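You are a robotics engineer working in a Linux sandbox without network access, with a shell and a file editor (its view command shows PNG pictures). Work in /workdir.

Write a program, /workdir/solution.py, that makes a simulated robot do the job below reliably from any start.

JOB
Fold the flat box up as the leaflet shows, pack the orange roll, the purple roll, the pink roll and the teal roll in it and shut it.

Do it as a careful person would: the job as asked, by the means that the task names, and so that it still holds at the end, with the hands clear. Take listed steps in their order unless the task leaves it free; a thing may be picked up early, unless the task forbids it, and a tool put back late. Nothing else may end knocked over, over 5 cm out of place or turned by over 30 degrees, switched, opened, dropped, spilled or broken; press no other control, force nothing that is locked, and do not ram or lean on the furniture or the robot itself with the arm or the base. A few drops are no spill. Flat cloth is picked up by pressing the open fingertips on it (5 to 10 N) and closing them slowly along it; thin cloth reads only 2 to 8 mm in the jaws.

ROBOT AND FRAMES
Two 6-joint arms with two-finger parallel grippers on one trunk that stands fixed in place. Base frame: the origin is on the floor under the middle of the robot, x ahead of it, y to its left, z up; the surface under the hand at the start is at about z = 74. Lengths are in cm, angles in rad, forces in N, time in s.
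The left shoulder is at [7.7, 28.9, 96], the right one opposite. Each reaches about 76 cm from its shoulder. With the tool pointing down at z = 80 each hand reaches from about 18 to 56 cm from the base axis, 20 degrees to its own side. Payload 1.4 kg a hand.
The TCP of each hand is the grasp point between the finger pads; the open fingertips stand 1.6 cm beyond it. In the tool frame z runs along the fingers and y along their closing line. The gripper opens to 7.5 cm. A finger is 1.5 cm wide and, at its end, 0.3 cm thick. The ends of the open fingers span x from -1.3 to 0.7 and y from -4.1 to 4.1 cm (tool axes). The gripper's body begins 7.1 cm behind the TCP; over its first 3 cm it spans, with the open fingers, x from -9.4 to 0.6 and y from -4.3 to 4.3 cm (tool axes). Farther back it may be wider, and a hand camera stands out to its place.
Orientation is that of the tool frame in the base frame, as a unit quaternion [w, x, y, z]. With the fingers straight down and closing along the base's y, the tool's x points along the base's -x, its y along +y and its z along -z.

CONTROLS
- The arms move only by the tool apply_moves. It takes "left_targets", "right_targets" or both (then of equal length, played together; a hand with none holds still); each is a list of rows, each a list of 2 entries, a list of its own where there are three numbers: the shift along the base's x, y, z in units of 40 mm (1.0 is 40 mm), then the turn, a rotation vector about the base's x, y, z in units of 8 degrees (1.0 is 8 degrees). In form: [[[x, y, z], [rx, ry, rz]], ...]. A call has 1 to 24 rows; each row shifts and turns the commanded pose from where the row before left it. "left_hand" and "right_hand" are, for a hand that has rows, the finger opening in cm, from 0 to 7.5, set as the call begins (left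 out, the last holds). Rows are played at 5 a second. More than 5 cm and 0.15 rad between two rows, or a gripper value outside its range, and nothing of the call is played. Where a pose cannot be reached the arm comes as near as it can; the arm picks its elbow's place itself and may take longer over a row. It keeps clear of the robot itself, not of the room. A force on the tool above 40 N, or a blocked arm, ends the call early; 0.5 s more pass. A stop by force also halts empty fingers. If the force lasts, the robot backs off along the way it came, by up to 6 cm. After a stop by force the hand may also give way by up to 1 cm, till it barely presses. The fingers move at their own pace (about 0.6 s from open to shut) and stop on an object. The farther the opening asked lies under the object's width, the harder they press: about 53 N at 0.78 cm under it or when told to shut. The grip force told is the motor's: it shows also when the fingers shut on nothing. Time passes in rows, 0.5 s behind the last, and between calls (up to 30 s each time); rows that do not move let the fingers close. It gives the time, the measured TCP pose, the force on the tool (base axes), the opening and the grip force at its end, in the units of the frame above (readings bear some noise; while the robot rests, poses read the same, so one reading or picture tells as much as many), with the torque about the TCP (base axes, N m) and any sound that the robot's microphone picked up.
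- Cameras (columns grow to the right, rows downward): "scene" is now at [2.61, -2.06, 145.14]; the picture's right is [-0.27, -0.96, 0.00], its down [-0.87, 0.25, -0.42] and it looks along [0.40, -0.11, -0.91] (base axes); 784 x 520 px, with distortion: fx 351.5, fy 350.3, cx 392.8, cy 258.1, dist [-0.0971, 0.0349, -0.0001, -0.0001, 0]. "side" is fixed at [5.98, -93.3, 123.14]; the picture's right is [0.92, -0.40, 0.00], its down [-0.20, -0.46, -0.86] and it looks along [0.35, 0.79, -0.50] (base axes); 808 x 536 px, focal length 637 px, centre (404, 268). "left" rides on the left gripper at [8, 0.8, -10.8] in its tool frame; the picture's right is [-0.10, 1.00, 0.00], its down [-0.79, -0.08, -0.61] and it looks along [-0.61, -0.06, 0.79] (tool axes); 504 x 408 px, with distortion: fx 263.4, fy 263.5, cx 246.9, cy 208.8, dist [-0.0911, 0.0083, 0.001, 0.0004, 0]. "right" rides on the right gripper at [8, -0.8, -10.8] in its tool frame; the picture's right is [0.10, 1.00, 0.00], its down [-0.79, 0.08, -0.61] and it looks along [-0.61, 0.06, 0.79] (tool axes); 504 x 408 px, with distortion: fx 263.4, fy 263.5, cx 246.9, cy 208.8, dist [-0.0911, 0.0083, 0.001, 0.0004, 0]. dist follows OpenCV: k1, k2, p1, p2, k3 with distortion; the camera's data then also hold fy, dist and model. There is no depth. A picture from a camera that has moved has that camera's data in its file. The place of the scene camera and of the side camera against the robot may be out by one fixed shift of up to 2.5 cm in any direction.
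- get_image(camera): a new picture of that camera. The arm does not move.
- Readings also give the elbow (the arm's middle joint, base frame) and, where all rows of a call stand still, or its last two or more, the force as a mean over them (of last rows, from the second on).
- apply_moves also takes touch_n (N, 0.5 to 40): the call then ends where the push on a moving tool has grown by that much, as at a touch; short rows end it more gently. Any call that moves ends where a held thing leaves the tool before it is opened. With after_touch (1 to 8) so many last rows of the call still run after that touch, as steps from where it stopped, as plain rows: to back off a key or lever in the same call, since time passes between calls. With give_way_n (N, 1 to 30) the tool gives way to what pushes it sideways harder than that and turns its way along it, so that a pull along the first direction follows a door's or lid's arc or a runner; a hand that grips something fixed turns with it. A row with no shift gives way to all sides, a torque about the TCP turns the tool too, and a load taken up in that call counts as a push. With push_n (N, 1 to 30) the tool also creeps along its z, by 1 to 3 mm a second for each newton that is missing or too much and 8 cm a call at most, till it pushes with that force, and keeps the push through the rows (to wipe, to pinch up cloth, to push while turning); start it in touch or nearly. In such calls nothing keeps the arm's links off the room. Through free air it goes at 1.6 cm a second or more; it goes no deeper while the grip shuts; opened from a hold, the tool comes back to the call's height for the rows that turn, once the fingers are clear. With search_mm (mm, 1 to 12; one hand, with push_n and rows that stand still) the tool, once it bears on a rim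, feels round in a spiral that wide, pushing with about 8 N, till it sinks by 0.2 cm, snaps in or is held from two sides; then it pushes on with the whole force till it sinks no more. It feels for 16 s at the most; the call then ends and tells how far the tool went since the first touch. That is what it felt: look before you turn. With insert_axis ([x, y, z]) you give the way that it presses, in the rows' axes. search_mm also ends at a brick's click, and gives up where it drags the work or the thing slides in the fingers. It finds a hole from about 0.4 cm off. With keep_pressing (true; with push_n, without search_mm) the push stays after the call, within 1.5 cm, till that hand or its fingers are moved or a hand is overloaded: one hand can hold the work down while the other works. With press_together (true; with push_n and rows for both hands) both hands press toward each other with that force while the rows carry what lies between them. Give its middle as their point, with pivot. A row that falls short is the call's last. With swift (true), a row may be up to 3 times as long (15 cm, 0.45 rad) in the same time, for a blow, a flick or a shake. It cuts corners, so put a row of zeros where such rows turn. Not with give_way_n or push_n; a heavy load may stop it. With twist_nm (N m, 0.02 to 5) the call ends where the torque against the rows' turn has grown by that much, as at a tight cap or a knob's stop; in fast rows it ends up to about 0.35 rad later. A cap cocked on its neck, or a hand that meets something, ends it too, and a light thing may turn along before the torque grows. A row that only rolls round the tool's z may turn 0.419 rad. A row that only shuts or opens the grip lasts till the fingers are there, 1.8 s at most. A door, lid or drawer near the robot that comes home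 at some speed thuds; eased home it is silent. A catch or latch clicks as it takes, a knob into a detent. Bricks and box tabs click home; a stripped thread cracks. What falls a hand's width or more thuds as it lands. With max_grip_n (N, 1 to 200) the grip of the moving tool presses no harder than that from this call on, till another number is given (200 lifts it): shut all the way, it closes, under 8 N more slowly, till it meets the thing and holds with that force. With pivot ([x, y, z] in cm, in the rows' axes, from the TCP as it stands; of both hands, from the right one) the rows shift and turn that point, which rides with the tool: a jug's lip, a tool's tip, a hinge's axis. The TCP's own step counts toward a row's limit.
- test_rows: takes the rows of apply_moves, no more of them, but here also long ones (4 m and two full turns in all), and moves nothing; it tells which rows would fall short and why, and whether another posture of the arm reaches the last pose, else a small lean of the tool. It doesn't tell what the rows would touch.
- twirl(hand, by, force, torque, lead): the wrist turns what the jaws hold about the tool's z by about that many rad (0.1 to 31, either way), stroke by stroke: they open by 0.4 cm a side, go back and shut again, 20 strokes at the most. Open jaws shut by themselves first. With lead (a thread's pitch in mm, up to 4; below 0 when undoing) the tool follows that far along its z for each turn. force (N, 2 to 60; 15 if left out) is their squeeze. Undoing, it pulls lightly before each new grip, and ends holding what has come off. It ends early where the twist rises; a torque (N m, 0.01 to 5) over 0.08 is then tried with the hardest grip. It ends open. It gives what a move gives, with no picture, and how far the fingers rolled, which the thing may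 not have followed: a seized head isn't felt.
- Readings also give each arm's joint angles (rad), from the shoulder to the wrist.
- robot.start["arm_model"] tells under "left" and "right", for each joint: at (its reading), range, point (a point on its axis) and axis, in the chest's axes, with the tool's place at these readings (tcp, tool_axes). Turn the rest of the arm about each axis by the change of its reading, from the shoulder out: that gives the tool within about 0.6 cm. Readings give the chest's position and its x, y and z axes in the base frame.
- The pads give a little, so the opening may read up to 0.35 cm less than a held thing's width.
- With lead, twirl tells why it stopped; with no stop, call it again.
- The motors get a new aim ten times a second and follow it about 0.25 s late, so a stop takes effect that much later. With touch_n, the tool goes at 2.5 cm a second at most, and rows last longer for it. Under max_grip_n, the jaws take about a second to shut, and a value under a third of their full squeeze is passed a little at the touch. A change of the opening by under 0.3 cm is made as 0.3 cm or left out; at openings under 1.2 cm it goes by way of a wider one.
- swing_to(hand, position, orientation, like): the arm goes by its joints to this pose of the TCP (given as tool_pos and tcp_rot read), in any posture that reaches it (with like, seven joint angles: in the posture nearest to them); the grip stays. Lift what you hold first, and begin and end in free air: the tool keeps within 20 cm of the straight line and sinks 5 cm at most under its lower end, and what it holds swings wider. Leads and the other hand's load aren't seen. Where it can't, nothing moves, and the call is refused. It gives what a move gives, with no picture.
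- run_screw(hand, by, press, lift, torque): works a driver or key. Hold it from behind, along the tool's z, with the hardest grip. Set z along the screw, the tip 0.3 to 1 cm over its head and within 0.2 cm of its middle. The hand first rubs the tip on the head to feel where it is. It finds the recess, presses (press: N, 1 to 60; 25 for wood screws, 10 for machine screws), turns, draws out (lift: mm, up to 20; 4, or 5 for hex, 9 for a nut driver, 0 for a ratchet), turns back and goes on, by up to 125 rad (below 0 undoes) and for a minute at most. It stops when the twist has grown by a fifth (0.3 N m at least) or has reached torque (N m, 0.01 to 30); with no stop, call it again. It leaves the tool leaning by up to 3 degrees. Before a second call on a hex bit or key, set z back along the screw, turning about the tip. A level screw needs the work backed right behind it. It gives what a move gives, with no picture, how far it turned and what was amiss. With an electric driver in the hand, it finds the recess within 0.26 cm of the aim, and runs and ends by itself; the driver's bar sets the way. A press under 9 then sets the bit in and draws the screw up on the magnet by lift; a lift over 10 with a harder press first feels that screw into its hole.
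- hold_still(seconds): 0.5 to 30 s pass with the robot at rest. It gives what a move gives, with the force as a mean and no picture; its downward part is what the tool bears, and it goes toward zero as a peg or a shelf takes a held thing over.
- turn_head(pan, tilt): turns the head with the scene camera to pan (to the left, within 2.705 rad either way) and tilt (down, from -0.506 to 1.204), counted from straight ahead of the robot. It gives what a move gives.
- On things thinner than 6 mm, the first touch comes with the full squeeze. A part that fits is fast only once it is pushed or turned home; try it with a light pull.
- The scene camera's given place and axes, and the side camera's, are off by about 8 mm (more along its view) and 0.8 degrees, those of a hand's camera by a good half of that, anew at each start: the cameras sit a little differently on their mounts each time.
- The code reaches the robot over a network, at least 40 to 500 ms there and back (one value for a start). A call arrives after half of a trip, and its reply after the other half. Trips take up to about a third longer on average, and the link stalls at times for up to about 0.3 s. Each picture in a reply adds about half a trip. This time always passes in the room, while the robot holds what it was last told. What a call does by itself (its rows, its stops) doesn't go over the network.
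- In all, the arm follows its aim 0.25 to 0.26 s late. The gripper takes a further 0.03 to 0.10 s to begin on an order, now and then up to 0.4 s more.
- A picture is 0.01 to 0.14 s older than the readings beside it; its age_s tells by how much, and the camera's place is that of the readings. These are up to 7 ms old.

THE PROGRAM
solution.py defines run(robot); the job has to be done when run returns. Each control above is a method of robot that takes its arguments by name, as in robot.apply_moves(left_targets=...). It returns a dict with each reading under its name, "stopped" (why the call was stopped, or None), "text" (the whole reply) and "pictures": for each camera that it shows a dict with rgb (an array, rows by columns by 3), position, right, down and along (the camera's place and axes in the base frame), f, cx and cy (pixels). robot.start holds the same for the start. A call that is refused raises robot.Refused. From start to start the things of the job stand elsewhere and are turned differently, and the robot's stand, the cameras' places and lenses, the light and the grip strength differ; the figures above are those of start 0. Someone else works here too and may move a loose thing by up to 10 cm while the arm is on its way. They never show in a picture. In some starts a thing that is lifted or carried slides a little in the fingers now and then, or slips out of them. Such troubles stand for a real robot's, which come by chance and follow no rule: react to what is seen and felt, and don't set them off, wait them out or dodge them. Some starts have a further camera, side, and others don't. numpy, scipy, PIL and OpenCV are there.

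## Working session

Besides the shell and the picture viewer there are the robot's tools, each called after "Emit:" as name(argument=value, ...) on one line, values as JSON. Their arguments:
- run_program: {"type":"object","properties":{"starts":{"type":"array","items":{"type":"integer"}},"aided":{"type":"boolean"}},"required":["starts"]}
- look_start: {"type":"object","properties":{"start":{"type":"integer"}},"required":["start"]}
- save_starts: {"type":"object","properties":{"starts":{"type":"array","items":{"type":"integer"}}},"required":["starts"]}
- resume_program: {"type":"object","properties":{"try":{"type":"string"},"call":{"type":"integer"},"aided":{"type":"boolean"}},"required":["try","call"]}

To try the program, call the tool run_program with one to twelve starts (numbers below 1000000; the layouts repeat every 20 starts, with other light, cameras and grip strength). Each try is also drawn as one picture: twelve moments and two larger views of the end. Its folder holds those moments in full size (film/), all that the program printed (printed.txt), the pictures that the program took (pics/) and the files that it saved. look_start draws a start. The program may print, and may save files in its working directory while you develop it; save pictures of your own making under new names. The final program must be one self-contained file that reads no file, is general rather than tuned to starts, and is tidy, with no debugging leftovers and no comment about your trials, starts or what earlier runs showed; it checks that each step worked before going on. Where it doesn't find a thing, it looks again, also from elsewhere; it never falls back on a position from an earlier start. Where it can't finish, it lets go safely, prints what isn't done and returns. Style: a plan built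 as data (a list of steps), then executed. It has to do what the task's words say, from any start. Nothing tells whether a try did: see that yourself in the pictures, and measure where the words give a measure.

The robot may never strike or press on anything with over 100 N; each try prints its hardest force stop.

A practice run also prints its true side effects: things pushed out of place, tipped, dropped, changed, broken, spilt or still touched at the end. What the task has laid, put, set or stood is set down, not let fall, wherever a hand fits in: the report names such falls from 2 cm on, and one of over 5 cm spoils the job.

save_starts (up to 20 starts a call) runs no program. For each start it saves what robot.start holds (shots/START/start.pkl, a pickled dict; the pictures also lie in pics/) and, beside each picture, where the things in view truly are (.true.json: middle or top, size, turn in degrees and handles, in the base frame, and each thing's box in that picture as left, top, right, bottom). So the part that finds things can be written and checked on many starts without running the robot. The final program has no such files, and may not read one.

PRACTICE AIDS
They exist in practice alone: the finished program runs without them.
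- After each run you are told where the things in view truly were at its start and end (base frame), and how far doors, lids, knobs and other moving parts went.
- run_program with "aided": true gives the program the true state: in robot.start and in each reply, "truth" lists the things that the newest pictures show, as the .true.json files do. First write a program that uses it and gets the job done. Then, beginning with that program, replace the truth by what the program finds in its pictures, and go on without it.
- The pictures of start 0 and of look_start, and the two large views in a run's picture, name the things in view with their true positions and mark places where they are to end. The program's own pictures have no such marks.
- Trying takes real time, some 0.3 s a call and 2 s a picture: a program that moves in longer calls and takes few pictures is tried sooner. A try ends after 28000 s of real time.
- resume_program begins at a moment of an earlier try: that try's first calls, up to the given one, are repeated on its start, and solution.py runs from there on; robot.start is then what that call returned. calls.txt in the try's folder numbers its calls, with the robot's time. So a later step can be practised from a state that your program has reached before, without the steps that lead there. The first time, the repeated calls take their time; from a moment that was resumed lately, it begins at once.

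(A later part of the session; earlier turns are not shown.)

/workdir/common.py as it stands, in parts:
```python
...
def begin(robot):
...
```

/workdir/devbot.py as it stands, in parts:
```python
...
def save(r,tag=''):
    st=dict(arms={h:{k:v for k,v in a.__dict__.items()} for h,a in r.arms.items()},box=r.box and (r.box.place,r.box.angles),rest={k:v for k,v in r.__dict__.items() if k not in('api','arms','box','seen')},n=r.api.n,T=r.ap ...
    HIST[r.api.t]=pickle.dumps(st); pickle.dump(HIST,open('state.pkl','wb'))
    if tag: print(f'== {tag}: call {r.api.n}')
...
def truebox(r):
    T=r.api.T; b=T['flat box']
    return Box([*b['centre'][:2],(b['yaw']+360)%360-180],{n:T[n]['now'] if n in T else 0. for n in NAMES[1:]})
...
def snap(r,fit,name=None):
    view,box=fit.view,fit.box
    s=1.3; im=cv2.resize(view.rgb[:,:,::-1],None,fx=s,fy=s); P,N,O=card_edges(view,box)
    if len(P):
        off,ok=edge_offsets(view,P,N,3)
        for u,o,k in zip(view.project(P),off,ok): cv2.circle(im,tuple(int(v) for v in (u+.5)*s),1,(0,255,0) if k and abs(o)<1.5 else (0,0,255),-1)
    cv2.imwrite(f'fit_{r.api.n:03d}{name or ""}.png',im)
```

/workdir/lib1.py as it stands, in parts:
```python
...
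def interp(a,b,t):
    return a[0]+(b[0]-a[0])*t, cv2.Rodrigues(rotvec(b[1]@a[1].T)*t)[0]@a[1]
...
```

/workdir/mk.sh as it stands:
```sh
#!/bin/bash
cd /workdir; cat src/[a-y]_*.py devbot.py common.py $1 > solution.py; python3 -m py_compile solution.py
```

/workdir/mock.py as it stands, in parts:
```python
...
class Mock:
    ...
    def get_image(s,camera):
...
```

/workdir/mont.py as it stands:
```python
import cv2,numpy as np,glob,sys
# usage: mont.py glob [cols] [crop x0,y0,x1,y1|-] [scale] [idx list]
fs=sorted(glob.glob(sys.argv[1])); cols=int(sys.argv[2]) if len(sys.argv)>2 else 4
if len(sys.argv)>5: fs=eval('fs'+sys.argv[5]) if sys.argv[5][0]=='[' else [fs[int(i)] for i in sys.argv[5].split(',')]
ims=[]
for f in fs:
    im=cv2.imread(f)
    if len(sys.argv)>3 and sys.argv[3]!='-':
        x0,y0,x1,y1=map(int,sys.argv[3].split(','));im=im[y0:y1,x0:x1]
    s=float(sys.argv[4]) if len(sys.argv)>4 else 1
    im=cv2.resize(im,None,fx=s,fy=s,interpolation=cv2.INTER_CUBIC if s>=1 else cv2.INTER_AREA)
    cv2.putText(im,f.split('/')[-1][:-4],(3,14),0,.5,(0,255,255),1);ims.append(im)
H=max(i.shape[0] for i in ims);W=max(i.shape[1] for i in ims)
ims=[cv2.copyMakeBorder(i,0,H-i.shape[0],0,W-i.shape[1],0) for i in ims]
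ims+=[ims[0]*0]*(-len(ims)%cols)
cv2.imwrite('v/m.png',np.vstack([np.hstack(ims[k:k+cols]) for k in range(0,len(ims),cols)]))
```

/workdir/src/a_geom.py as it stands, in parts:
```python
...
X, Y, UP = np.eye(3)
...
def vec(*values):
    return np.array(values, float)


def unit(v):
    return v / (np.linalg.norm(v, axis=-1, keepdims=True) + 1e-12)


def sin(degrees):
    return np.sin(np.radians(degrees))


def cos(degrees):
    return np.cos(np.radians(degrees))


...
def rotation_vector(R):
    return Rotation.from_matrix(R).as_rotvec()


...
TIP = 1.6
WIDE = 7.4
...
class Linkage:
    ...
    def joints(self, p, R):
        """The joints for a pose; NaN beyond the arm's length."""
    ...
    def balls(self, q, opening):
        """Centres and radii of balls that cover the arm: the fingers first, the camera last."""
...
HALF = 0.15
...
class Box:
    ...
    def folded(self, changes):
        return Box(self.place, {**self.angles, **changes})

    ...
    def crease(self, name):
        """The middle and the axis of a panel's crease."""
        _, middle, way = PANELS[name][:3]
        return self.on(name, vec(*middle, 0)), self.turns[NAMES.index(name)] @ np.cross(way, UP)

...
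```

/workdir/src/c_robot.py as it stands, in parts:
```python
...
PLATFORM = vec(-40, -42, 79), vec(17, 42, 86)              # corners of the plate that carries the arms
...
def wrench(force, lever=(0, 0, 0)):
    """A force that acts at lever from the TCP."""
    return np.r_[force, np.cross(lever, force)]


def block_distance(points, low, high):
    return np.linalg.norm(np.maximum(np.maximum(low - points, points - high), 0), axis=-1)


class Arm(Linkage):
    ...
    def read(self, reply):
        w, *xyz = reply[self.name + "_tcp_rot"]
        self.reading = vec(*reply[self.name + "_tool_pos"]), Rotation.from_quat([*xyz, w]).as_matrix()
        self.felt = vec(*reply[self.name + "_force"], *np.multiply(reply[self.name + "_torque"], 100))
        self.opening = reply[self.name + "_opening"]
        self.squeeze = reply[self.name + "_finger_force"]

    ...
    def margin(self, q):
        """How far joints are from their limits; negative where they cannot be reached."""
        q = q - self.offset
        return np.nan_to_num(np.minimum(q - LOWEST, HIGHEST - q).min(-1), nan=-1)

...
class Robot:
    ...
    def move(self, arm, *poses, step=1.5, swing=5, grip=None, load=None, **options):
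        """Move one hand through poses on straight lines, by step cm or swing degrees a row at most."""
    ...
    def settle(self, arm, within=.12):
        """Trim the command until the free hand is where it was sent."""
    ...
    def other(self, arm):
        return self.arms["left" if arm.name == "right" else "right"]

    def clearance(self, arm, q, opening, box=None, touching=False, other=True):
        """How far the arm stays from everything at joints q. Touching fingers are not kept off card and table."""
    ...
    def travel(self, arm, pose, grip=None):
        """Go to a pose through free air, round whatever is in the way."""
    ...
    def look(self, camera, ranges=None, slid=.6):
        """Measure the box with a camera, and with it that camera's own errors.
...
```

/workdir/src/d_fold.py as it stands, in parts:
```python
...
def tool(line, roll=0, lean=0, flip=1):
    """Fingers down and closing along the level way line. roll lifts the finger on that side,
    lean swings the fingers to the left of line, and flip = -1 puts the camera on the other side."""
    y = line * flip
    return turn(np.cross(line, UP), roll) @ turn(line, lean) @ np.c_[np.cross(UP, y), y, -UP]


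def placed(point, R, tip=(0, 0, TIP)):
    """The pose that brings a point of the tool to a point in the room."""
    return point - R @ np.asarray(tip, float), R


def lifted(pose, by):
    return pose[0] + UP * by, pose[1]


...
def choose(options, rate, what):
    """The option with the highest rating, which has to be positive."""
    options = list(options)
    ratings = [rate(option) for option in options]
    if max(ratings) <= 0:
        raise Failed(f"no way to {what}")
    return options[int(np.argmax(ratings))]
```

View /workdir/v/m.png

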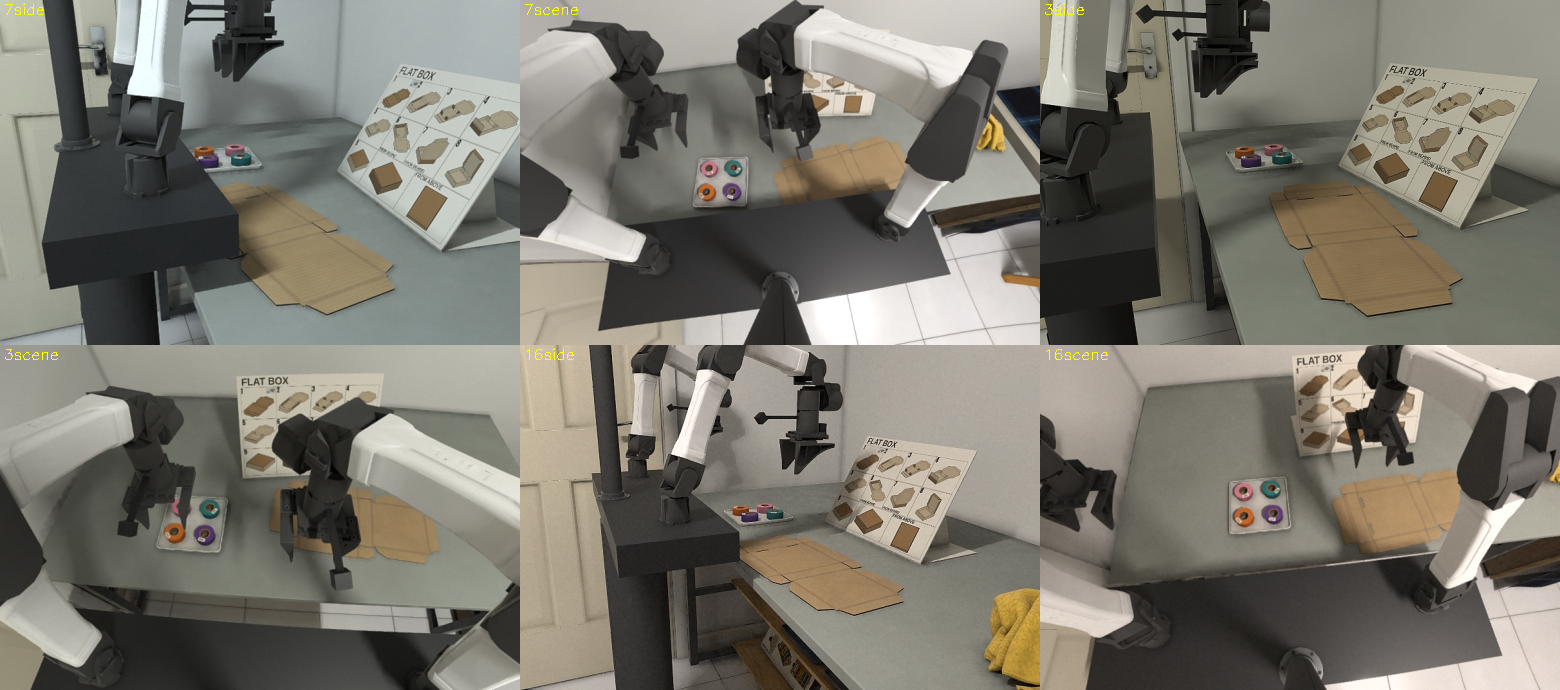

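```bash
cd /workdir; mkdir -p old; mv lib?.py e[1-9].py e1[0-6].py a?.py t[1-9].py t10.py old/ 2>/dev/null; mv src/e_thumb.py old/; rm -f v/ff_* v/k_*
cat > src/e_roll.py <<'E'


# ---------------------------------------------------------------- folding a panel off the table

CREASE_SPRING = 1.15    # N cm / degree, of a crease as long as a wall


def springs_back_to(angle):
    return max(.6 * (angle - 13), 0)


def crease_torque(angle, rest):
    return CREASE_SPRING * (angle - max(rest, springs_back_to(angle)))


class Section:
    """Hand poses in a cut across a crease that lies on the table. Points are (out, up) from the crease."""

    def __init__(self, name, width, along, lean, flip):
        self.name, self.width, self.along, self.lean, self.flip = name, width, along, lean, flip

    def aim_at(self, box):
        middle, self.axis = box.crease(self.name)
        self.middle, self.out = middle + self.axis * self.along, unit(np.cross(UP, self.axis))
        return self

    def point(self, out, up):
        return self.middle + self.out * out + UP * up

    def pose(self, point, roll, side=0, back=0):
        """The hand with its fingertips' line through point, which lies side cm outward of the jaws' middle."""
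        R = tool(self.out, roll, self.lean, self.flip)
        corner = .55 * np.sign(self.lean * self.flip)
        return placed(self.point(*point), R, (corner, self.flip * side, TIP + back / cos(self.lean)))

    def load(self, pose, point, press, twist=0):
        return wrench(-UP * press, self.point(*point) - pose[0]) + np.r_[0, 0, 0, self.axis * twist]

    def edge(self, angle):
        return vec(self.width * cos(angle) + HALF * sin(angle), self.width * sin(angle) - HALF * cos(angle))

    def edge_grip(self, inset, roll, depth=0):
        """With the thumb inset from the crease and the edge depth up the other pad: angle, opening and thumb's place."""
        thumb = vec(-inset, HALF + .28 * sin(max(roll, 0)))
        angles = np.arange(0, 150, .5)
        out, up = self.edge(angles) - thumb[:, None]
        i = np.abs(up * cos(roll) - out * sin(roll) - depth).argmin()
        return angles[i], out[i] * cos(roll) + up[i] * sin(roll), thumb

    def pinch(self, angle, roll, depth):
        """With the edge depth up the outer pad and the inner fingertip on the panel: the pose and the opening."""
        slant = min(angle - roll, 90)
        opening = (depth * cos(slant) + 2 * HALF) / sin(slant)
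        return self.pose(self.edge(angle), roll, opening / 2, -depth), opening
E
cat > e19.py <<'E'
RESUME="029"
def fs(r,arm,f):
    p,R=arm.now; a=np.degrees(np.arctan2(R[2,1]*f.flip,R[:,1]@f.out*f.flip)); th=r.api.T[f.name]['now']
    g=arm.pose(arm.goal)[0]; tq=(arm.felt[3:]+np.cross(p-f.middle,arm.felt[:3]))@f.axis
    return f'[a{a:.0f} th{th:.0f} o{arm.opening:.1f} e{(p-g)@f.out:.1f},{(p-g)[2]:.1f} F{arm.felt[:3]@f.out:.0f},{arm.felt[2]:.0f} T{tq:.0f}]'
def reach_range(r,arm,poses):
    q=arm.joints(np.array([p for p,_ in poses]),np.array([R for _,R in poses]))
    return np.minimum(arm.margin(q)*10-.5,r.clearance(arm,q,1,touching=True)+.3)
def sections(r,name,width):
    return [Section(name,width,al,le,fl).aim_at(r.box) for al in (0,-2.5,2.5,-5,5) for le in (0,-10,10,-20,20,-30,30) for fl in (1,-1)]
def edge_fold(r,arm,name,width,d=1.3,N=22,G=13,top=50,H=0):
    b0=truebox(r).place; rolls=np.arange(-4,top+1,3.)
    def pose(f,a,back=0,extra=0):
        th,op,t=f.edge_grip(d,a); return f.pose(t,a,-op/2-extra*.2,back)
    def rate(f):
        m=reach_range(r,arm,[pose(f,-4,7)]+[pose(f,a) for a in rolls]); n=np.argmax(np.r_[m,-1]<0)
        f.n=n-1; return n-1+min(m[:3].min(),1.5)-abs(f.lean)/15-abs(f.along)/5
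    f=choose(sections(r,name,width),rate,'fold'); rolls=rolls[:f.n]
    r.travel(arm,pose(f,-4,7),WIDE); snap(r,r.look(arm.name)); f.aim_at(r.box)
    out=f'edge {name} d{d} N{N} G{G} {f.along},{f.lean},{f.flip}: '; _,op,t=f.edge_grip(d,-4)
    r.move(arm,pose(f,-4,1.2,1),step=1,grip=op+1,wait=1); r.settle(arm,.25)
    P=pose(f,-4); r.move(arm,pose(f,-4,0,1),step=.3,load=f.load(P,t,2),wait=2)
    r.move(arm,P,load=f.load(P,t,2),grip=op-.1,squeeze=20,wait=3)
    for k in (.5,1): r.move(arm,load=f.load(P,t,N*k),wait=3)
    r.move(arm,load=f.load(P,t,N),grip=op-1.5,squeeze=G,wait=3); out+=fs(r,arm,f)
    for i in range(1,len(rolls),4):
        part=rolls[i:i+4]; a=part[-1]; th,op,t=f.edge_grip(d,a); P=pose(f,a)
        r.move(arm,*[pose(f,x) for x in part],load=f.load(P,t,np.interp(a,(12,45),(N,9)),crease_torque(th,0)),grip=op-1.5); out+=fs(r,arm,f)
    rest=springs_back_to(th); back=[x for x in rolls[::-1] if f.edge_grip(d,x)[0]>rest]; a=back[-1]; _,op,t=f.edge_grip(d,a); P=pose(f,a)
    r.move(arm,*[pose(f,x) for x in back[::2]],P,swing=7,load=f.load(P,t,5),grip=op,wait=1); out+=fs(r,arm,f)
    r.move(arm,load=f.load(P,t,1),grip=op+1.5,wait=3); r.move(arm,pose(f,a,4),pose(f,0,8),step=1.2); r.move(arm,grip=WIDE,wait=2)
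    r.box=r.box.folded({name:rest}); snap(r,r.look(arm.name,{name:(0,rest+20)},1))
    print(out,f"rest {r.api.T[name]['now']:.0f}/{r.box.angles[name]:.0f} box{(truebox(r).place-b0).round(1)}")
def pinch_fold(r,arm,name,width,top=70,N=5):
    b0=truebox(r).place; rest=r.box.angles[name]; rolls=np.arange(-20,top+1,2.5)
    def depth(a): return min(2.2,(width*sin(rest)-.1)/cos(a),(width-.6)*sin(rest-a))
    def rate(f):
        m=reach_range(r,arm,[f.pinch(90+a,a,2.2)[0] for a in rolls]); m0=reach_range(r,arm,[f.pinch(rest,a,depth(a))[0] for a in rolls[:11]])
        m1=reach_range(r,arm,[f.pose(f.edge(rest),a,2,5) for a in rolls[:11]])
        ok=np.flatnonzero(np.minimum(np.minimum(m0,m1),m[:11])>0)
        if not len(ok): return -1
        n=ok[0]+np.argmax(np.r_[m[ok[0]:],-1]<0); f.rolls=rolls[ok[0]:n]
        return f.rolls[-1]-f.rolls[0]*.3-abs(f.lean)/15-abs(f.along)/5
    f=choose(sections(r,name,width),rate,'pinch'); rolls=f.rolls; a=rolls[0]; h=depth(a)
    out=f'pinch {name} {rest:.0f} a{a:.0f}..{rolls[-1]:.0f} h{h:.1f} {f.along},{f.lean},{f.flip}: '
    P,op=f.pinch(rest,a,h); above=lambda by:(f.pinch(rest,a,h)[0][0]-P[1][:,2]*by,P[1])
    r.travel(arm,above(h+5),WIDE); snap(r,r.look(arm.name)); f.aim_at(r.box)
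    r.move(arm,above(h+1),step=1,grip=op+1.2,wait=1); r.settle(arm,.25); r.move(arm,above(0),step=.5,wait=2); out+=fs(r,arm,f)
    for th in np.linspace(rest,90+a,4)[1:]:
        P,op=f.pinch(th,a,h); r.move(arm,P,load=f.load(P,(0,0),N,crease_torque(th,rest)),grip=op if th<89+a else 0,squeeze=200,step=.6,wait=2); out+=fs(r,arm,f)
    for i in range(1,len(rolls),8):
        part=rolls[i:i+8]; P=f.pinch(90+part[-1],part[-1],h)[0]
        r.move(arm,*[f.pinch(90+x,x,h)[0] for x in part[::-2][::-1]],swing=5.1,load=f.load(P,(0,0),N,crease_torque(90+part[-1],rest))); out+=fs(r,arm,f)
    for x in (4,8):
        x+=rolls[-1]; P=f.pinch(90+x,x,h)[0]
        try: r.move(arm,P,load=f.load(P,(0,0),N,crease_torque(90+x,rest)),wait=2); out+=fs(r,arm,f)
        except Failed as e: print(e)
    r.api.get_image(camera='side')
    rest=springs_back_to(88+rolls[-1]); back=[x for x in rolls[::-1] if 90+x>rest]; a=back[-1]; P=f.pinch(90+a,a,h)[0]
    r.move(arm,*[f.pinch(90+x,x,h)[0] for x in back[::2]],P,swing=5.1,load=f.load(P,(0,0),1),wait=1); out+=fs(r,arm,f)
    r.move(arm,grip=3,wait=3); r.move(arm,(P[0]-P[1][:,2]*(h+1),P[1]),f.pose(f.edge(rest),0,2,6),step=1.2); r.move(arm,grip=WIDE,wait=2)
    r.box=r.box.folded({name:rest}); snap(r,r.look(arm.name,{name:(20,110)},1.5))
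    print(out,f"rest {r.api.T[name]['now']:.0f}/{r.box.angles[name]:.0f} box{(truebox(r).place-b0).round(1)}")
def run(robot):
    r,R,L=begin(robot)
    for name in ('near side','far side'):
        try:
            edge_fold(r,R,name,3.92); save(r,'edge')
            if r.box.angles[name]>15: pinch_fold(r,R,name,3.92); save(r,'pinch')
        except Failed as e: print('FAIL',e); R.load*=0; r.move(R,grip=WIDE,wait=2); r.move(R,lifted(R.now,8),grip=WIDE); r.box=truebox(r)
E
./mk.sh e19.py && time python3 mock.py 18 16 | cut -c1-200
```

```text
edge near side d1.3 N22 G13 0,-10,1: [a-4 th0 o3.7 e0.0,-0.0 F0,0 T0][a8 th0 o3.7 e0.0,0.0 F0,0 T0][a20 th0 o3.5 e0.0,0.0 F0,0 T0][a32 th0 o3.3 e-0.0,0.0 F0,0 T0][a44 th0 o2.9 e-0.0,0.0 F0,0 T0][a50 t
== edge: call 34
the right arm cannot reach there
pinch near side 33 a-20..58 h2.2 0,-20,-1: [a-20 th0 o3.2 e0.0,0.0 F0,0 T0][a-20 th0 o1.3 e0.0,0.0 F0,0 T0][a-20 th0 o0.8 e-0.0,0.0 F0,0 T0][a-20 th0 o0.0 e0.0,0.0 F0,0 T0][a0 th0 o0.0 e0.0,-0.0 F0,0 
== pinch: call 53
edge far side d1.3 N22 G13 0,0,-1: [a-4 th0 o3.7 e0.0,-0.0 F0,0 T0][a8 th0 o3.7 e0.0,0.0 F0,0 T0][a20 th0 o3.5 e-0.0,-0.0 F0,0 T0][a32 th0 o3.3 e-0.0,0.0 F0,0 T0][a44 th0 o2.9 e-0.0,-0.0 F0,0 T0][a50 
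== edge: call 72
pinch far side 34 a-12..65 h2.1 0,0,-1: [a-13 th0 o3.7 e-0.0,0.0 F0,0 T0][a-12 th0 o1.5 e-0.0,0.0 F0,0 T0][a-12 th0 o0.9 e-0.0,0.0 F0,0 T0][a-12 th0 o0.0 e-0.0,-0.0 F0,0 T0][a7 th0 o0.0 e-0.0,0.0 F0,0
== pinch: call 91
real	0m15.134s
user	0m24.872s
sys	0m2.113s
```

Emit:
resume_program(try="029_start18", call=16, aided=true)

```text
start 18: the program ran to its end; ended at 116 s after 41 calls; force stops 0; side effects: none; picture: runs/034_start18/film.png
truly, at the start (base frame, cm): flat box middle [39.5, -10.4, 74.1], turned 173.0 degrees; orange roll middle [35.6, 22.7, 75.5], turned -141.0 degrees; flat box inside top [39.4, -10.5, 74.3], turned 173.0 degrees; purple roll middle [35.4, 14.1, 75.5], turned -106.0 degrees; pink roll middle [44.2, 22.6, 75.5], turned -71.0 degrees; teal roll middle [44.0, 14.0, 75.5], turned -36.0 degrees; flat box right side middle [29.4, -9.2, 74.1], turned to 0.0 degrees (shut 90.0, open 0.0); flat box right front ear middle [30.7, 1.5, 74.1], turned to 0.0 degrees (shut 90.0, open 0.0); label roll tray middle [39.8, 18.4, 74.6], turned -91.0 degrees; flat box right back ear middle [28.2, -19.7, 74.1], turned to 0.0 degrees (shut 90.0, open 0.0); flat box front wall middle [40.7, 0.2, 74.1], turned to -0.0 degrees (shut 90.0, open 0.0); flat box wall top middle [40.9, 2.5, 74.1], turned to 0.0 degrees (shut 90.0, open 0.0); flat box back wall middle [38.2, -20.9, 74.1], turned to -0.0 degrees (shut 90.0, open 0.0); flat box inner wall middle [41.2, 4.7, 74.1], turned to 0.0 degrees (shut 90.0, open 0.0); flat box right lid wing middle [27.9, -30.2, 74.1], turned to 0.0 degrees (shut 90.0, open 0.0); flat box left side middle [49.5, -11.5, 74.1], turned to 0.0 degrees (shut 90.0, open 0.0)
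truly, at the end (base frame, cm): flat box middle [35.2, -14.5, 74.2], turned 177.0 degrees; orange roll middle [35.6, 22.7, 75.5], turned -141.0 degrees; flat box inside top [35.2, -14.7, 74.3], turned 177.0 degrees; purple roll middle [35.4, 14.1, 75.5], turned -106.0 degrees; pink roll middle [44.2, 22.6, 75.5], turned -71.0 degrees; teal roll middle [44.0, 14.0, 75.5], turned -36.0 degrees; flat box left side middle [45.3, -15.1, 74.6], turned to 13.7 degrees (shut 90.0, open 0.0); flat box left back ear middle [44.6, -25.6, 74.6], turned to 0.0 degrees (shut 90.0, open 0.0); flat box left front ear middle [45.9, -4.4, 74.6], turned to -0.0 degrees (shut 90.0, open 0.0); flat box back wall middle [34.6, -25.1, 74.2], turned to 0.0 degrees (shut 90.0, open 0.0); flat box front wall middle [35.8, -3.9, 74.2], turned to 0.1 degrees (shut 90.0, open 0.0); flat box wall top middle [36.0, -1.6, 74.2], turned to -0.0 degrees (shut 90.0, open 0.0); flat box inner wall middle [36.1, 0.6, 74.2], turned to -0.0 degrees (shut 90.0, open 0.0); flat box right side middle [25.2, -13.9, 74.6], turned to 12.2 degrees (shut 90.0, open 0.0); flat box left lid wing middle [43.1, -36.0, 74.2], turned to 0.0 degrees (shut 90.0, open 0.0); flat box right back ear middle [24.6, -24.5, 74.6], turned to 0.0 degrees (shut 90.0, open 0.0)
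truly, parts that move: flat box right side turns from 90 (shut) to 0 (open) degrees: 0 at the start, 0 to 28.2 on the way, 12.2 at the end; flat box right front ear turns from 90 (shut) to 0 (open) degrees: 0 at the start, 0 to 0 on the way, -0 at the end; flat box right back ear turns from 90 (shut) to 0 (open) degrees: 0 at the start, 0 to 0 on the way, 0 at the end; flat box front wall turns from 90 (shut) to 0 (open) degrees: -0 at the start, -0 to 0.1 on the way, 0.1 at the end; flat box wall top turns from 90 (shut) to 0 (open) degrees: 0 at the start, 0 to 0 on the way, -0 at the end; flat box back wall turns from 90 (shut) to 0 (open) degrees: -0 at the start, -0 to -0 on the way, 0 at the end; flat box inner wall turns from 90 (shut) to 0 (open) degrees: 0 at the start, 0 to 0 on the way, -0 at the end; flat box right lid wing turns from 90 (shut) to 0 (open) degrees: 0 at the start, 0 to 0 on the way, 0 at the end
edge near side d1.3 N22 G13 0,-10,1: [a-3 th0 o4.5 e0.2,0.2 F2,27 T-44][a8 th14 o4.5 e0.1,0.4 F2,25 T-74][a22 th28 o4.2 e0.5,0.3 F2,21 T-46][a34 th12 o3.2 e0.5,0.0 F2,13 T-21][a45 th12 o2.9 e0.5,-0.0 F3,7 T-12][a52 th12 o2.9 e0.6,0.0 F4,8 T-17][a25 th12 o4.9 e0.9,0.2 F-1,3 T8] rest 12/9 box[ 0.8  0.  -1. ]
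== edge: call 38
edge far side d1.3 N22 G13 0,0,-1: [a-2 th0 o4.8 e0.8,1.0 F2,26 T-11][a9 th14 o4.8 e0.7,0.8 F2,25 T-38][a22 th30 o4.6 e0.8,0.7 F2,20 T-35][a33 th14 o3.4 e0.5,0.1 F1,13 T-11][a45 th14 o2.9 e0.3,-0.1 F-1,11 T-8][a51 th14 o2.9 e0.4,-0.1 F-0,11 T-9][a25 th14 o5.0 e0.9,0.1 F-1,6 T15] rest 14/2 box[-0.3  0.1  1. ]
== edge: call 57
```

```bash
cd /workdir; python3 - <<'E'
s=open('src/e_roll.py').read()
s=s.replace('''    def load(self, pose, point, press, twist=0):
        return wrench(-UP * press, self.point(*point) - pose[0])''','''    def load(self, pose, point, press, twist=0, inward=0):
        return wrench(-UP * press - self.out * inward, self.point(*point) - pose[0])''')
open('src/e_roll.py','w').write(s)
s=open('e19.py').read()
a=s.index('def edge_fold'); b=s.index('def pinch_fold')
s=s[:a]+'''def edge_fold(r,arm,name,width,N=22,G=11.5,top=20,H=3):
    b0=truebox(r).place; th0=r.box.angles[name]; rolls=np.arange(-4,top+1,3.); d=6.6-width*cos(th0); h=max(0,min(1.5,width*sin(th0)-.1))
    def pose(f,a,back=0,extra=0):
        th,op,t=f.edge_grip(d,a,h); return f.pose(t,a,-op/2-extra*.15,back)
    def rate(f): return min(reach_range(r,arm,[pose(f,-4,7)]+[pose(f,a) for a in rolls]).min(),1.5)+.7-abs(f.lean)/60-abs(f.along)/25
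    f=choose(sections(r,name,width),rate,'fold')
    r.travel(arm,pose(f,-4,7),WIDE); snap(r,r.look(arm.name)); f.aim_at(r.box)
    out=f'edge {name} d{d:.1f} N{N} G{G} {f.along},{f.lean},{f.flip}: '; _,op,t=f.edge_grip(d,-4,h)
    r.move(arm,pose(f,-4,1.2,1),step=1,grip=WIDE,wait=1); r.settle(arm,.25)
    P=pose(f,-4); r.move(arm,pose(f,-4,0,1),step=.3,load=f.load(P,t,2),wait=2)
    r.move(arm,P,load=f.load(P,t,2),grip=op-.1,squeeze=20,wait=3)
    for k in (.5,1): r.move(arm,load=f.load(P,t,N*k),wait=3)
    r.move(arm,load=f.load(P,t,N,0,H),grip=op-1.5,squeeze=G,wait=3); out+=fs(r,arm,f)
    for i in range(1,len(rolls),3):
        part=rolls[i:i+3]; a=part[-1]; th,op,t=f.edge_grip(d,a,h); P=pose(f,a); tw=op*(crease_torque(th,th0)/width+1-G*sin(th-a))/cos(th-a)
        r.move(arm,*[pose(f,x) for x in part],load=f.load(P,t,N,tw,H),grip=op-1.5,wait=1); out+=fs(r,arm,f)
    rest=springs_back_to(th); a=min(rolls,key=lambda x:abs(f.edge_grip(d,x,h)[0]-rest)); _,op,t=f.edge_grip(d,a,h); P=pose(f,a)
    r.move(arm,P,swing=7,load=f.load(P,t,N*.6),grip=op-.4,wait=1); out+=fs(r,arm,f)
    r.move(arm,load=f.load(P,t,1),grip=WIDE,wait=3); r.move(arm,pose(f,a,4),f.pose((-6,0),0,0,8),step=1.2)
    r.box=r.box.folded({name:rest}); snap(r,r.look(arm.name,{name:(0,rest+20)},1))
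    print(out,f"rest {r.api.T[name]['now']:.0f}/{r.box.angles[name]:.0f} box{(truebox(r).place-b0).round(1)}")
'''+s[b:]
s=s.replace("edge_fold(r,R,name,3.92); save(r,'edge')\n            if r.box.angles[name]>15: pinch_fold(r,R,name,3.92); save(r,'pinch')",
"""for k in range(4):
                th=r.box.angles[name]
                if th>72: break
                if th<24: edge_fold(r,R,name,3.92,top=20 if th<8 else 26)
                else: pinch_fold(r,R,name,3.92)
                save(r,'grip')""")
s=s.replace("f.pose(f.edge(rest),0,2,6),step=1.2)","f.pose(f.edge(rest),0,2,4),f.pose((-5,0),0,0,11),step=1.2)")
open('e19.py','w').write(s)
E
./mk.sh e19.py && time python3 mock.py 18 16 | cut -c1-100
```

```text
edge near side d2.7 N22 G11.5 0,0,1: [a-4 th0 o5.1 e0.0,0.0 F0,0 T0][a5 th0 o5.1 e0.0,0.0 F0,0 T0][a
== grip: call 31
the right arm cannot reach there
pinch near side 26 a-18..58 h1.7 0,-20,-1: [a-18 th0 o3.4 e0.0,0.0 F0,0 T0][a-17 th0 o1.4 e0.0,-0.0 
== grip: call 50
edge far side d2.7 N22 G11.5 0,0,-1: [a-4 th0 o5.1 e-0.0,0.0 F0,0 T0][a5 th0 o5.1 e-0.0,0.0 F0,0 T0]
== grip: call 66
edge far side d3.0 N22 G11.5 0,0,-1: [a-4 th0 o5.2 e-0.0,0.0 F0,0 T0][a5 th0 o4.9 e0.0,0.0 F0,0 T0][
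== grip: call 82
edge far side d3.0 N22 G11.5 0,0,-1: [a-4 th0 o5.2 e0.0,-0.0 F0,0 T0][a5 th0 o4.9 e0.0,0.0 F0,0 T0][
== grip: call 98
edge far side d3.0 N22 G11.5 0,0,-1: [a-4 th0 o5.2 e-0.0,-0.0 F0,0 T0][a5 th0 o4.9 e-0.0,0.0 F0,0 T0
== grip: call 114
real	0m17.493s
user	0m29.367s
sys	0m2.958s
```

```bash
cd /workdir; sed -i "s/                save(r,'grip')/                if not globals().get('MOCK'): r.box=r.box.folded({name:r.api.T[name]['now']})\n                save(r,'grip')/" e19.py; ./mk.sh e19.py
```

```text
(no output)
```

Emit:
resume_program(try="029_start18", call=16, aided=true)

```text
start 18: the program ran to its end; ended at 202 s after 98 calls; force stops 0; side effects: none; picture: runs/035_start18/film.png
truly, at the start (base frame, cm): flat box middle [39.5, -10.4, 74.1], turned 173.0 degrees; orange roll middle [35.6, 22.7, 75.5], turned -141.0 degrees; flat box inside top [39.4, -10.5, 74.3], turned 173.0 degrees; purple roll middle [35.4, 14.1, 75.5], turned -106.0 degrees; pink roll middle [44.2, 22.6, 75.5], turned -71.0 degrees; teal roll middle [44.0, 14.0, 75.5], turned -36.0 degrees; flat box right side middle [29.4, -9.2, 74.1], turned to 0.0 degrees (shut 90.0, open 0.0); flat box right front ear middle [30.7, 1.5, 74.1], turned to 0.0 degrees (shut 90.0, open 0.0); label roll tray middle [39.8, 18.4, 74.6], turned -91.0 degrees; flat box right back ear middle [28.2, -19.7, 74.1], turned to 0.0 degrees (shut 90.0, open 0.0); flat box front wall middle [40.7, 0.2, 74.1], turned to -0.0 degrees (shut 90.0, open 0.0); flat box wall top middle [40.9, 2.5, 74.1], turned to 0.0 degrees (shut 90.0, open 0.0); flat box back wall middle [38.2, -20.9, 74.1], turned to -0.0 degrees (shut 90.0, open 0.0); flat box inner wall middle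 [41.2, 4.7, 74.1], turned to 0.0 degrees (shut 90.0, open 0.0); flat box right lid wing middle [27.9, -30.2, 74.1], turned to 0.0 degrees (shut 90.0, open 0.0); flat box left side middle [49.5, -11.5, 74.1], turned to 0.0 degrees (shut 90.0, open 0.0)
truly, at the end (base frame, cm): flat box middle [29.5, -15.9, 74.2], turned 179.0 degrees; orange roll middle [35.6, 22.7, 75.5], turned -141.0 degrees; flat box inside top [29.5, -16.1, 74.3], turned 179.0 degrees; purple roll middle [35.4, 14.1, 75.5], turned -106.0 degrees; pink roll middle [44.2, 22.6, 75.5], turned -71.0 degrees; teal roll middle [44.0, 14.0, 75.5], turned -36.0 degrees; flat box left side middle [39.6, -16.1, 74.2], turned to 0.0 degrees (shut 90.0, open 0.0); flat box left front ear middle [39.8, -5.3, 74.2], turned to 0.0 degrees (shut 90.0, open 0.0); flat box front wall middle [29.7, -5.3, 74.2], turned to 0.0 degrees (shut 90.0, open 0.0); flat box left back ear middle [39.4, -26.6, 74.2], turned to 0.0 degrees (shut 90.0, open 0.0); flat box wall top middle [29.7, -3.0, 74.2], turned to -0.0 degrees (shut 90.0, open 0.0); flat box inner wall middle [29.8, -0.7, 74.2], turned to -0.0 degrees (shut 90.0, open 0.0); flat box back wall middle [29.3, -26.5, 74.2], turned to 0.0 degrees (shut 90.0, open 0.0); label roll tray middle [39.8, 18.4, 74.6], turned -91.0 degrees; flat box right side middle [19.6, -15.7, 75.1], turned to 28.2 degrees (shut 90.0, open 0.0); flat box right front ear middle [19.8, -5.0, 75.1], turned to -0.0 degrees (shut 90.0, open 0.0)
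truly, parts that move: flat box right side turns from 90 (shut) to 0 (open) degrees: 0 at the start, 0 to 60.7 on the way, 28.2 at the end; flat box right front ear turns from 90 (shut) to 0 (open) degrees: 0 at the start, 0 to 0 on the way, -0 at the end; flat box right back ear turns from 90 (shut) to 0 (open) degrees: 0 at the start, 0 to 0 on the way, 0 at the end; flat box front wall turns from 90 (shut) to 0 (open) degrees: -0 at the start, -0 to -0 on the way, 0 at the end; flat box wall top turns from 90 (shut) to 0 (open) degrees: 0 at the start, 0 to 0 on the way, -0 at the end; flat box back wall turns from 90 (shut) to 0 (open) degrees: -0 at the start, -0 to -0 on the way, 0 at the end; flat box inner wall turns from 90 (shut) to 0 (open) degrees: 0 at the start, 0 to 0 on the way, -0 at the end; flat box right lid wing turns from 90 (shut) to 0 (open) degrees: 0 at the start, 0 to 0 on the way, 0 at the end
edge near side d2.7 N22 G11.5 0,0,1: [a-2 th0 o5.8 e0.5,0.3 F4,30 T-37][a7 th14 o5.7 e0.6,0.3 F6,27 T-100][a16 th6 o4.9 e0.5,0.2 F3,24 T-62][a22 th6 o4.6 e0.5,0.2 F2,24 T-60][a6 th6 o6.1 e0.7,0.2 F-0,15 T-27] rest 6/10 box[0.2 0.  0. ]
== grip: call 35
edge near side d2.7 N22 G11.5 0,0,1: [a-2 th6 o6.2 e0.2,0.3 F4,28 T-45][a6 th18 o6.1 e0.3,0.4 F5,27 T-91][a16 th30 o6.0 e0.6,0.4 F6,27 T-101][a22 th40 o5.8 e0.6,0.4 F5,26 T-87][a6 th10 o6.1 e0.3,0.2 F-1,12 T-21] rest 12/26 box[0. 0. 0.]
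== grip: call 52
edge near side d2.8 N22 G11.5 0,0,1: [a-2 th12 o5.8 e0.5,0.4 F5,30 T-42][a7 th27 o5.7 e0.6,0.4 F5,27 T-80][a16 th42 o5.4 e0.8,0.4 F5,26 T-82][a26 th56 o5.1 e0.9,0.5 F4,26 T-69][a29 th61 o5.0 e1.0,0.5 F4,25 T-63][a9 th28 o5.9 e0.6,0.2 F-1,14 T-28] rest 28/28 box[ 0.3 -0.1 -1. ]
== grip: call 70
the right arm cannot reach there
the right arm cannot reach there
pinch near side 28 a-20..58 h1.9 0,-20,-1: [a-28 th28 o3.3 e0.9,4.1 F0,1 T9][a-21 th28 o1.4 e2.8,2.7 F-1,0 T-0][a-18 th28 o0.7 e4.2,2.0 F1,-2 T-25][a-17 th28 o0.0 e4.5,1.9 F2,-1 T-18][a2 th28 o0.0 e3.9,2.0 F2,1 T-6][a19 th28 o0.0 e3.2,2.1 F2,0 T-12][a37 th28 o0.0 e2.7,1.8 F3,1 T-15][a51 th28 o0.0 e2.4,2.8 F1,6 T-56][a-18 th28 o0.0 e2.4,3.6 F-2,-1 T18] rest 28/27 box[-0.4  0.1  0. ]
== grip: call 92
FAIL the box is not seen where it should be
```

```bash
cd /workdir; ls runs/035_start18/*.png | xargs -n1 basename | tr '\n' ' '; python3 mont.py 'runs/035_start18/fit_*.png' 2 - 1.1 '[1:4]'
```

```text
film.png fit_018.png fit_035.png fit_037.png fit_052.png fit_054.png fit_070.png fit_073.png fit_092.png fit_095.png 
```

View /workdir/v/m.png

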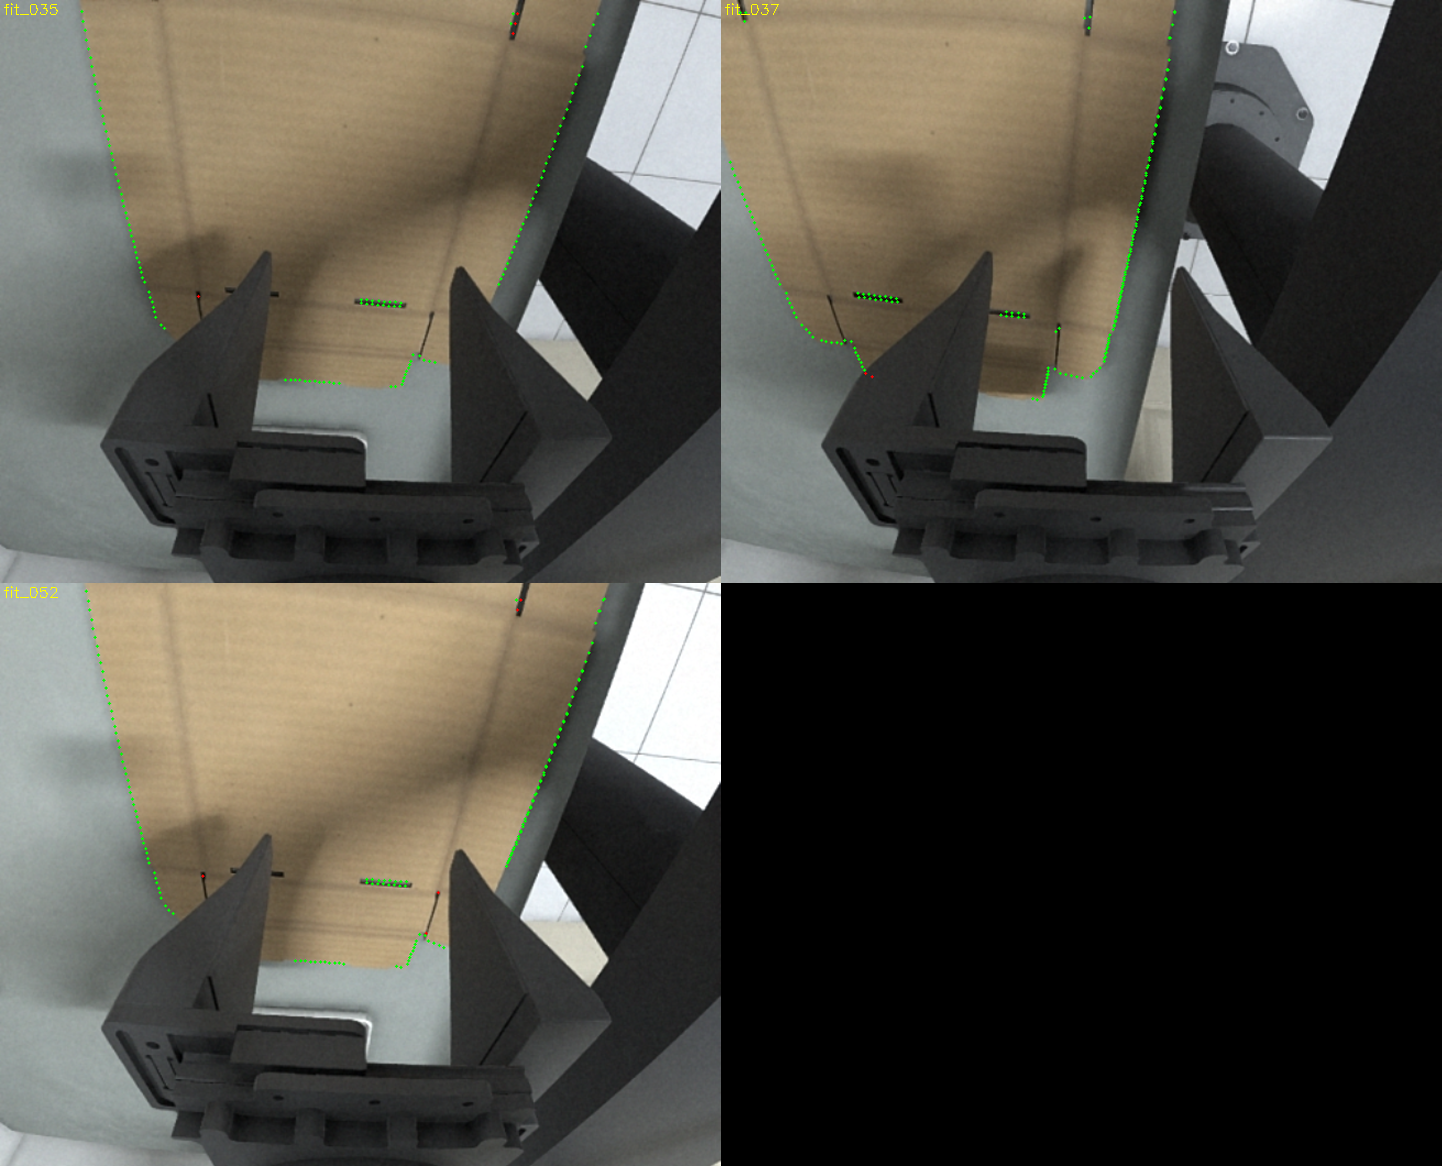

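```bash
cd /workdir; cat > e20.py <<'E'
RESUME="029"
def probe(r,arm,poses,**k):
    ps=[arm.told]+[arm.pose(arm.joints(*p)) if 0 else p for p in poses]
    rows=[[list((b[0]-a[0])/4),list(np.degrees(rotation_vector(b[1]@a[1].T))/8)] for a,b in zip(ps,ps[1:])]
    return r.api.r.test_rows(**{arm.name+'_targets':rows})
def run(robot):
    r,R,L=begin(robot); out=[]
    rng=np.random.default_rng(0)
    def gap(arm,p):
        q=arm.joints(*p); c,rad=arm.balls(q,WIDE); o=r.other(arm); c2,r2=o.balls(o.aim,o.opening)
        g=block_distance(c,*PLATFORM)-rad; g2=(np.linalg.norm(c[:,None]-c2,axis=-1)-r2-rad[:,None])
        return f'm{arm.margin(q+arm.offset):.2f} plat{g.min():.1f}@{g.argmin()} arm{g2.min():.1f}@{np.unravel_index(g2.argmin(),g2.shape)}'
    tests=[([(vec(34-k,-15,77),tool(Y)) for k in range(20)]),
           ([(vec(34-k,-15,77),tool(X)) for k in range(20)]),
           ([(vec(34-k,-15,77),tool(-Y)) for k in range(20)]),
           ([(vec(38-k,-15,77),tool(-X,-20,-20,-1)) for k in range(20)]),
           ([(vec(25,-20,77),tool(X))]+[(vec(22,-20,97),tool(X))]+[(vec(15,-10,97-k),tool(X)) for k in range(20)]),
           ([(vec(30,-10,100),tool(Y))]+[(vec(30,5+k,100),tool(Y)) for k in range(22)])]
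    for n,P in enumerate(tests):
        o=probe(r,R,P); out.append((P,o))
        if n==0: print({k:v for k,v in o.items() if k!='text'}.keys())
        print(n,o['text'][:700] if n<2 else o['text'][:330])
        print('   ',[ (k+1,gap(R,P[k])) for k in (8,12,16)])
    pickle.dump(out,open('probe.pkl','wb'))
E
./mk.sh e20.py
```

```text
(no output)
```

Emit:
resume_program(try="029_start18", call=16)

```text
start 18: the program ran to its end; ended at 38 s after 6 calls; force stops 0; side effects: none; picture: runs/036_start18/film.png
truly, at the start (base frame, cm): flat box middle [39.5, -10.4, 74.1], turned 173.0 degrees; orange roll middle [35.6, 22.7, 75.5], turned -141.0 degrees; flat box inside top [39.4, -10.5, 74.3], turned 173.0 degrees; purple roll middle [35.4, 14.1, 75.5], turned -106.0 degrees; pink roll middle [44.2, 22.6, 75.5], turned -71.0 degrees; teal roll middle [44.0, 14.0, 75.5], turned -36.0 degrees; flat box right side middle [29.4, -9.2, 74.1], turned to 0.0 degrees (shut 90.0, open 0.0); flat box right front ear middle [30.7, 1.5, 74.1], turned to 0.0 degrees (shut 90.0, open 0.0); label roll tray middle [39.8, 18.4, 74.6], turned -91.0 degrees; flat box right back ear middle [28.2, -19.7, 74.1], turned to 0.0 degrees (shut 90.0, open 0.0); flat box front wall middle [40.7, 0.2, 74.1], turned to -0.0 degrees (shut 90.0, open 0.0); flat box wall top middle [40.9, 2.5, 74.1], turned to 0.0 degrees (shut 90.0, open 0.0); flat box back wall middle [38.2, -20.9, 74.1], turned to -0.0 degrees (shut 90.0, open 0.0); flat box inner wall middle [41.2, 4.7, 74.1], turned to 0.0 degrees (shut 90.0, open 0.0); flat box right lid wing middle [27.9, -30.2, 74.1], turned to 0.0 degrees (shut 90.0, open 0.0); flat box left side middle [49.5,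 -11.5, 74.1], turned to 0.0 degrees (shut 90.0, open 0.0)
truly, at the end (base frame, cm): flat box middle [34.7, -14.6, 74.2], turned 177.0 degrees; orange roll middle [35.6, 22.7, 75.5], turned -141.0 degrees; flat box inside top [34.7, -14.7, 74.3], turned 177.0 degrees; purple roll middle [35.4, 14.1, 75.5], turned -106.0 degrees; pink roll middle [44.2, 22.6, 75.5], turned -71.0 degrees; teal roll middle [44.0, 14.0, 75.5], turned -36.0 degrees; flat box right side middle [24.6, -14.0, 74.2], turned to 0.0 degrees (shut 90.0, open 0.0); flat box back wall middle [34.2, -25.2, 74.2], turned to 0.0 degrees (shut 90.0, open 0.0); flat box left side middle [44.9, -15.1, 74.2], turned to 0.0 degrees (shut 90.0, open 0.0); flat box front wall middle [35.3, -4.0, 74.2], turned to 0.0 degrees (shut 90.0, open 0.0); flat box right back ear middle [24.1, -24.6, 74.2], turned to 0.0 degrees (shut 90.0, open 0.0); flat box left back ear middle [44.3, -25.6, 74.2], turned to 0.0 degrees (shut 90.0, open 0.0); flat box wall top middle [35.4, -1.7, 74.2], turned to -0.0 degrees (shut 90.0, open 0.0); flat box right front ear middle [25.2, -3.3, 74.2], turned to 0.0 degrees (shut 90.0, open 0.0); flat box inner wall middle [35.5, 0.6, 74.2], turned to -0.0 degrees (shut 90.0, open 0.0); flat box left front ear middle [45.4, -4.4, 74.2], turned to 0.0 degrees (shut 90.0, open 0.0)
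truly, parts that move: flat box right side turns from 90 (shut) to 0 (open) degrees: 0 at the start, 0 to 0 on the way, 0 at the end; flat box right front ear turns from 90 (shut) to 0 (open) degrees: 0 at the start, 0 to 0 on the way, 0 at the end; flat box right back ear turns from 90 (shut) to 0 (open) degrees: 0 at the start, 0 to 0 on the way, 0 at the end; flat box front wall turns from 90 (shut) to 0 (open) degrees: -0 at the start, -0 to -0 on the way, 0 at the end; flat box wall top turns from 90 (shut) to 0 (open) degrees: 0 at the start, 0 to 0 on the way, -0 at the end; flat box back wall turns from 90 (shut) to 0 (open) degrees: -0 at the start, -0 to -0 on the way, 0 at the end; flat box inner wall turns from 90 (shut) to 0 (open) degrees: 0 at the start, 0 to 0 on the way, -0 at the end; flat box right lid wing turns from 90 (shut) to 0 (open) degrees: 0 at the start, 0 to 0 on the way, 0 at the end
keys(['stopped', 'right hand would fall short', 'pictures'])
0 right hand would fall short: row 19, 20 (row 19: the arm would meet the robot's body; short by 1.0 cm and 0.0 rad; no clear posture reaches the last pose from here)
    [(9, 'm0.78 plat0.6@48 arm35.6@(np.int64(35), np.int64(21))'), (13, 'm0.63 plat0.6@48 arm35.3@(np.int64(35), np.int64(20))'), (17, 'm0.50 plat-0.0@36 arm35.0@(np.int64(35), np.int64(19))')]
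1 right hand would fall short: row 11, 12, 13, 14, 15, 16, 17, 18, 19, 20 (row 11: joint 6 at its end (1 is at the shoulder); short by 1.1 cm and 0.0 rad; no clear posture reaches the last pose from here)
    [(9, 'm0.00 plat2.4@22 arm32.8@(np.int64(48), np.int64(13))'), (13, 'm-0.10 plat-1.6@22 arm33.2@(np.int64(48), np.int64(13))'), (17, 'm-0.24 plat-2.4@36 arm34.1@(np.int64(48), np.int64(13))')]
2 right hand would fall short: row 1, 2, 3, 4, 5, 6, 7, 8, 9, 10, 11, 12, 13, 14, 15, 16, 17, 18, 19, 20 (row 1: joint 6 at its end (1 is at the shoulder); short by 4.8 cm and 1.414 rad; no clear posture reaches the last pose from here)
    [(9, 'm-0.32 plat-0.8@41 arm35.0@(np.int64(35), np.int64(19))'), (13, 'm-0.17 plat-2.4@40 arm35.3@(np.int64(35), np.int64(19))'), (17, 'm0.02 plat-2.4@36 arm34.7@(np.int64(35), np.int64(26))')]
3 right hand would fall short: row 15, 16, 17, 18, 19, 20 (row 15: the arm would meet the robot's body; short by 0.5 cm and 0.0 rad; no clear posture reaches the last pose from here)
    [(9, 'm0.23 plat4.9@22 arm36.9@(np.int64(48), np.int64(13))'), (13, 'm0.10 plat0.9@22 arm37.4@(np.int64(48), np.int64(13))'), (17, 'm-0.06 plat-2.2@36 arm37.7@(np.int64(48), np.int64(26))')]
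4 right hand would fall short: row 3, 4, 5, 6, 7, 8, 9, 10, 11, 12, 13, 14, 15, 16, 17, 18, 19, 20, 21, 22 (row 3: joint 6 at its end (1 is at the shoulder); short by 9.5 cm and 0.0 rad; no clear posture reaches the last pose from here)
    [(9, 'm-0.56 plat3.2@13 arm25.8@(np.int64(48), np.int64(26))'), (13, 'm-0.56 plat-0.8@13 arm26.1@(np.int64(48), np.int64(26))'), (17, 'm-0.56 plat-1.2@16 arm27.0@(np.int64(48), np.int64(26))')]
5 right hand would fall short: row 2, 3, 4, 5, 6, 7, 8, 9, 10, 11, 12, 13, 14, 15, 16, 17, 18, 19, 20, 21, 22, 23 (row 2: joint 4 at its end (1 is at the shoulder); short by 6.3 cm and 0.0 rad; no clear posture reaches the last pose from here)
    [(9, 'm-1.00 platnan@0 armnan@(np.int64(0), np.int64(0))'), (13, 'm-1.00 platnan@0 armnan@(np.int64(0), np.int64(0))'), (17, 'm-1.00 platnan@0 armnan@(np.int64(0), np.int64(0))')]
```

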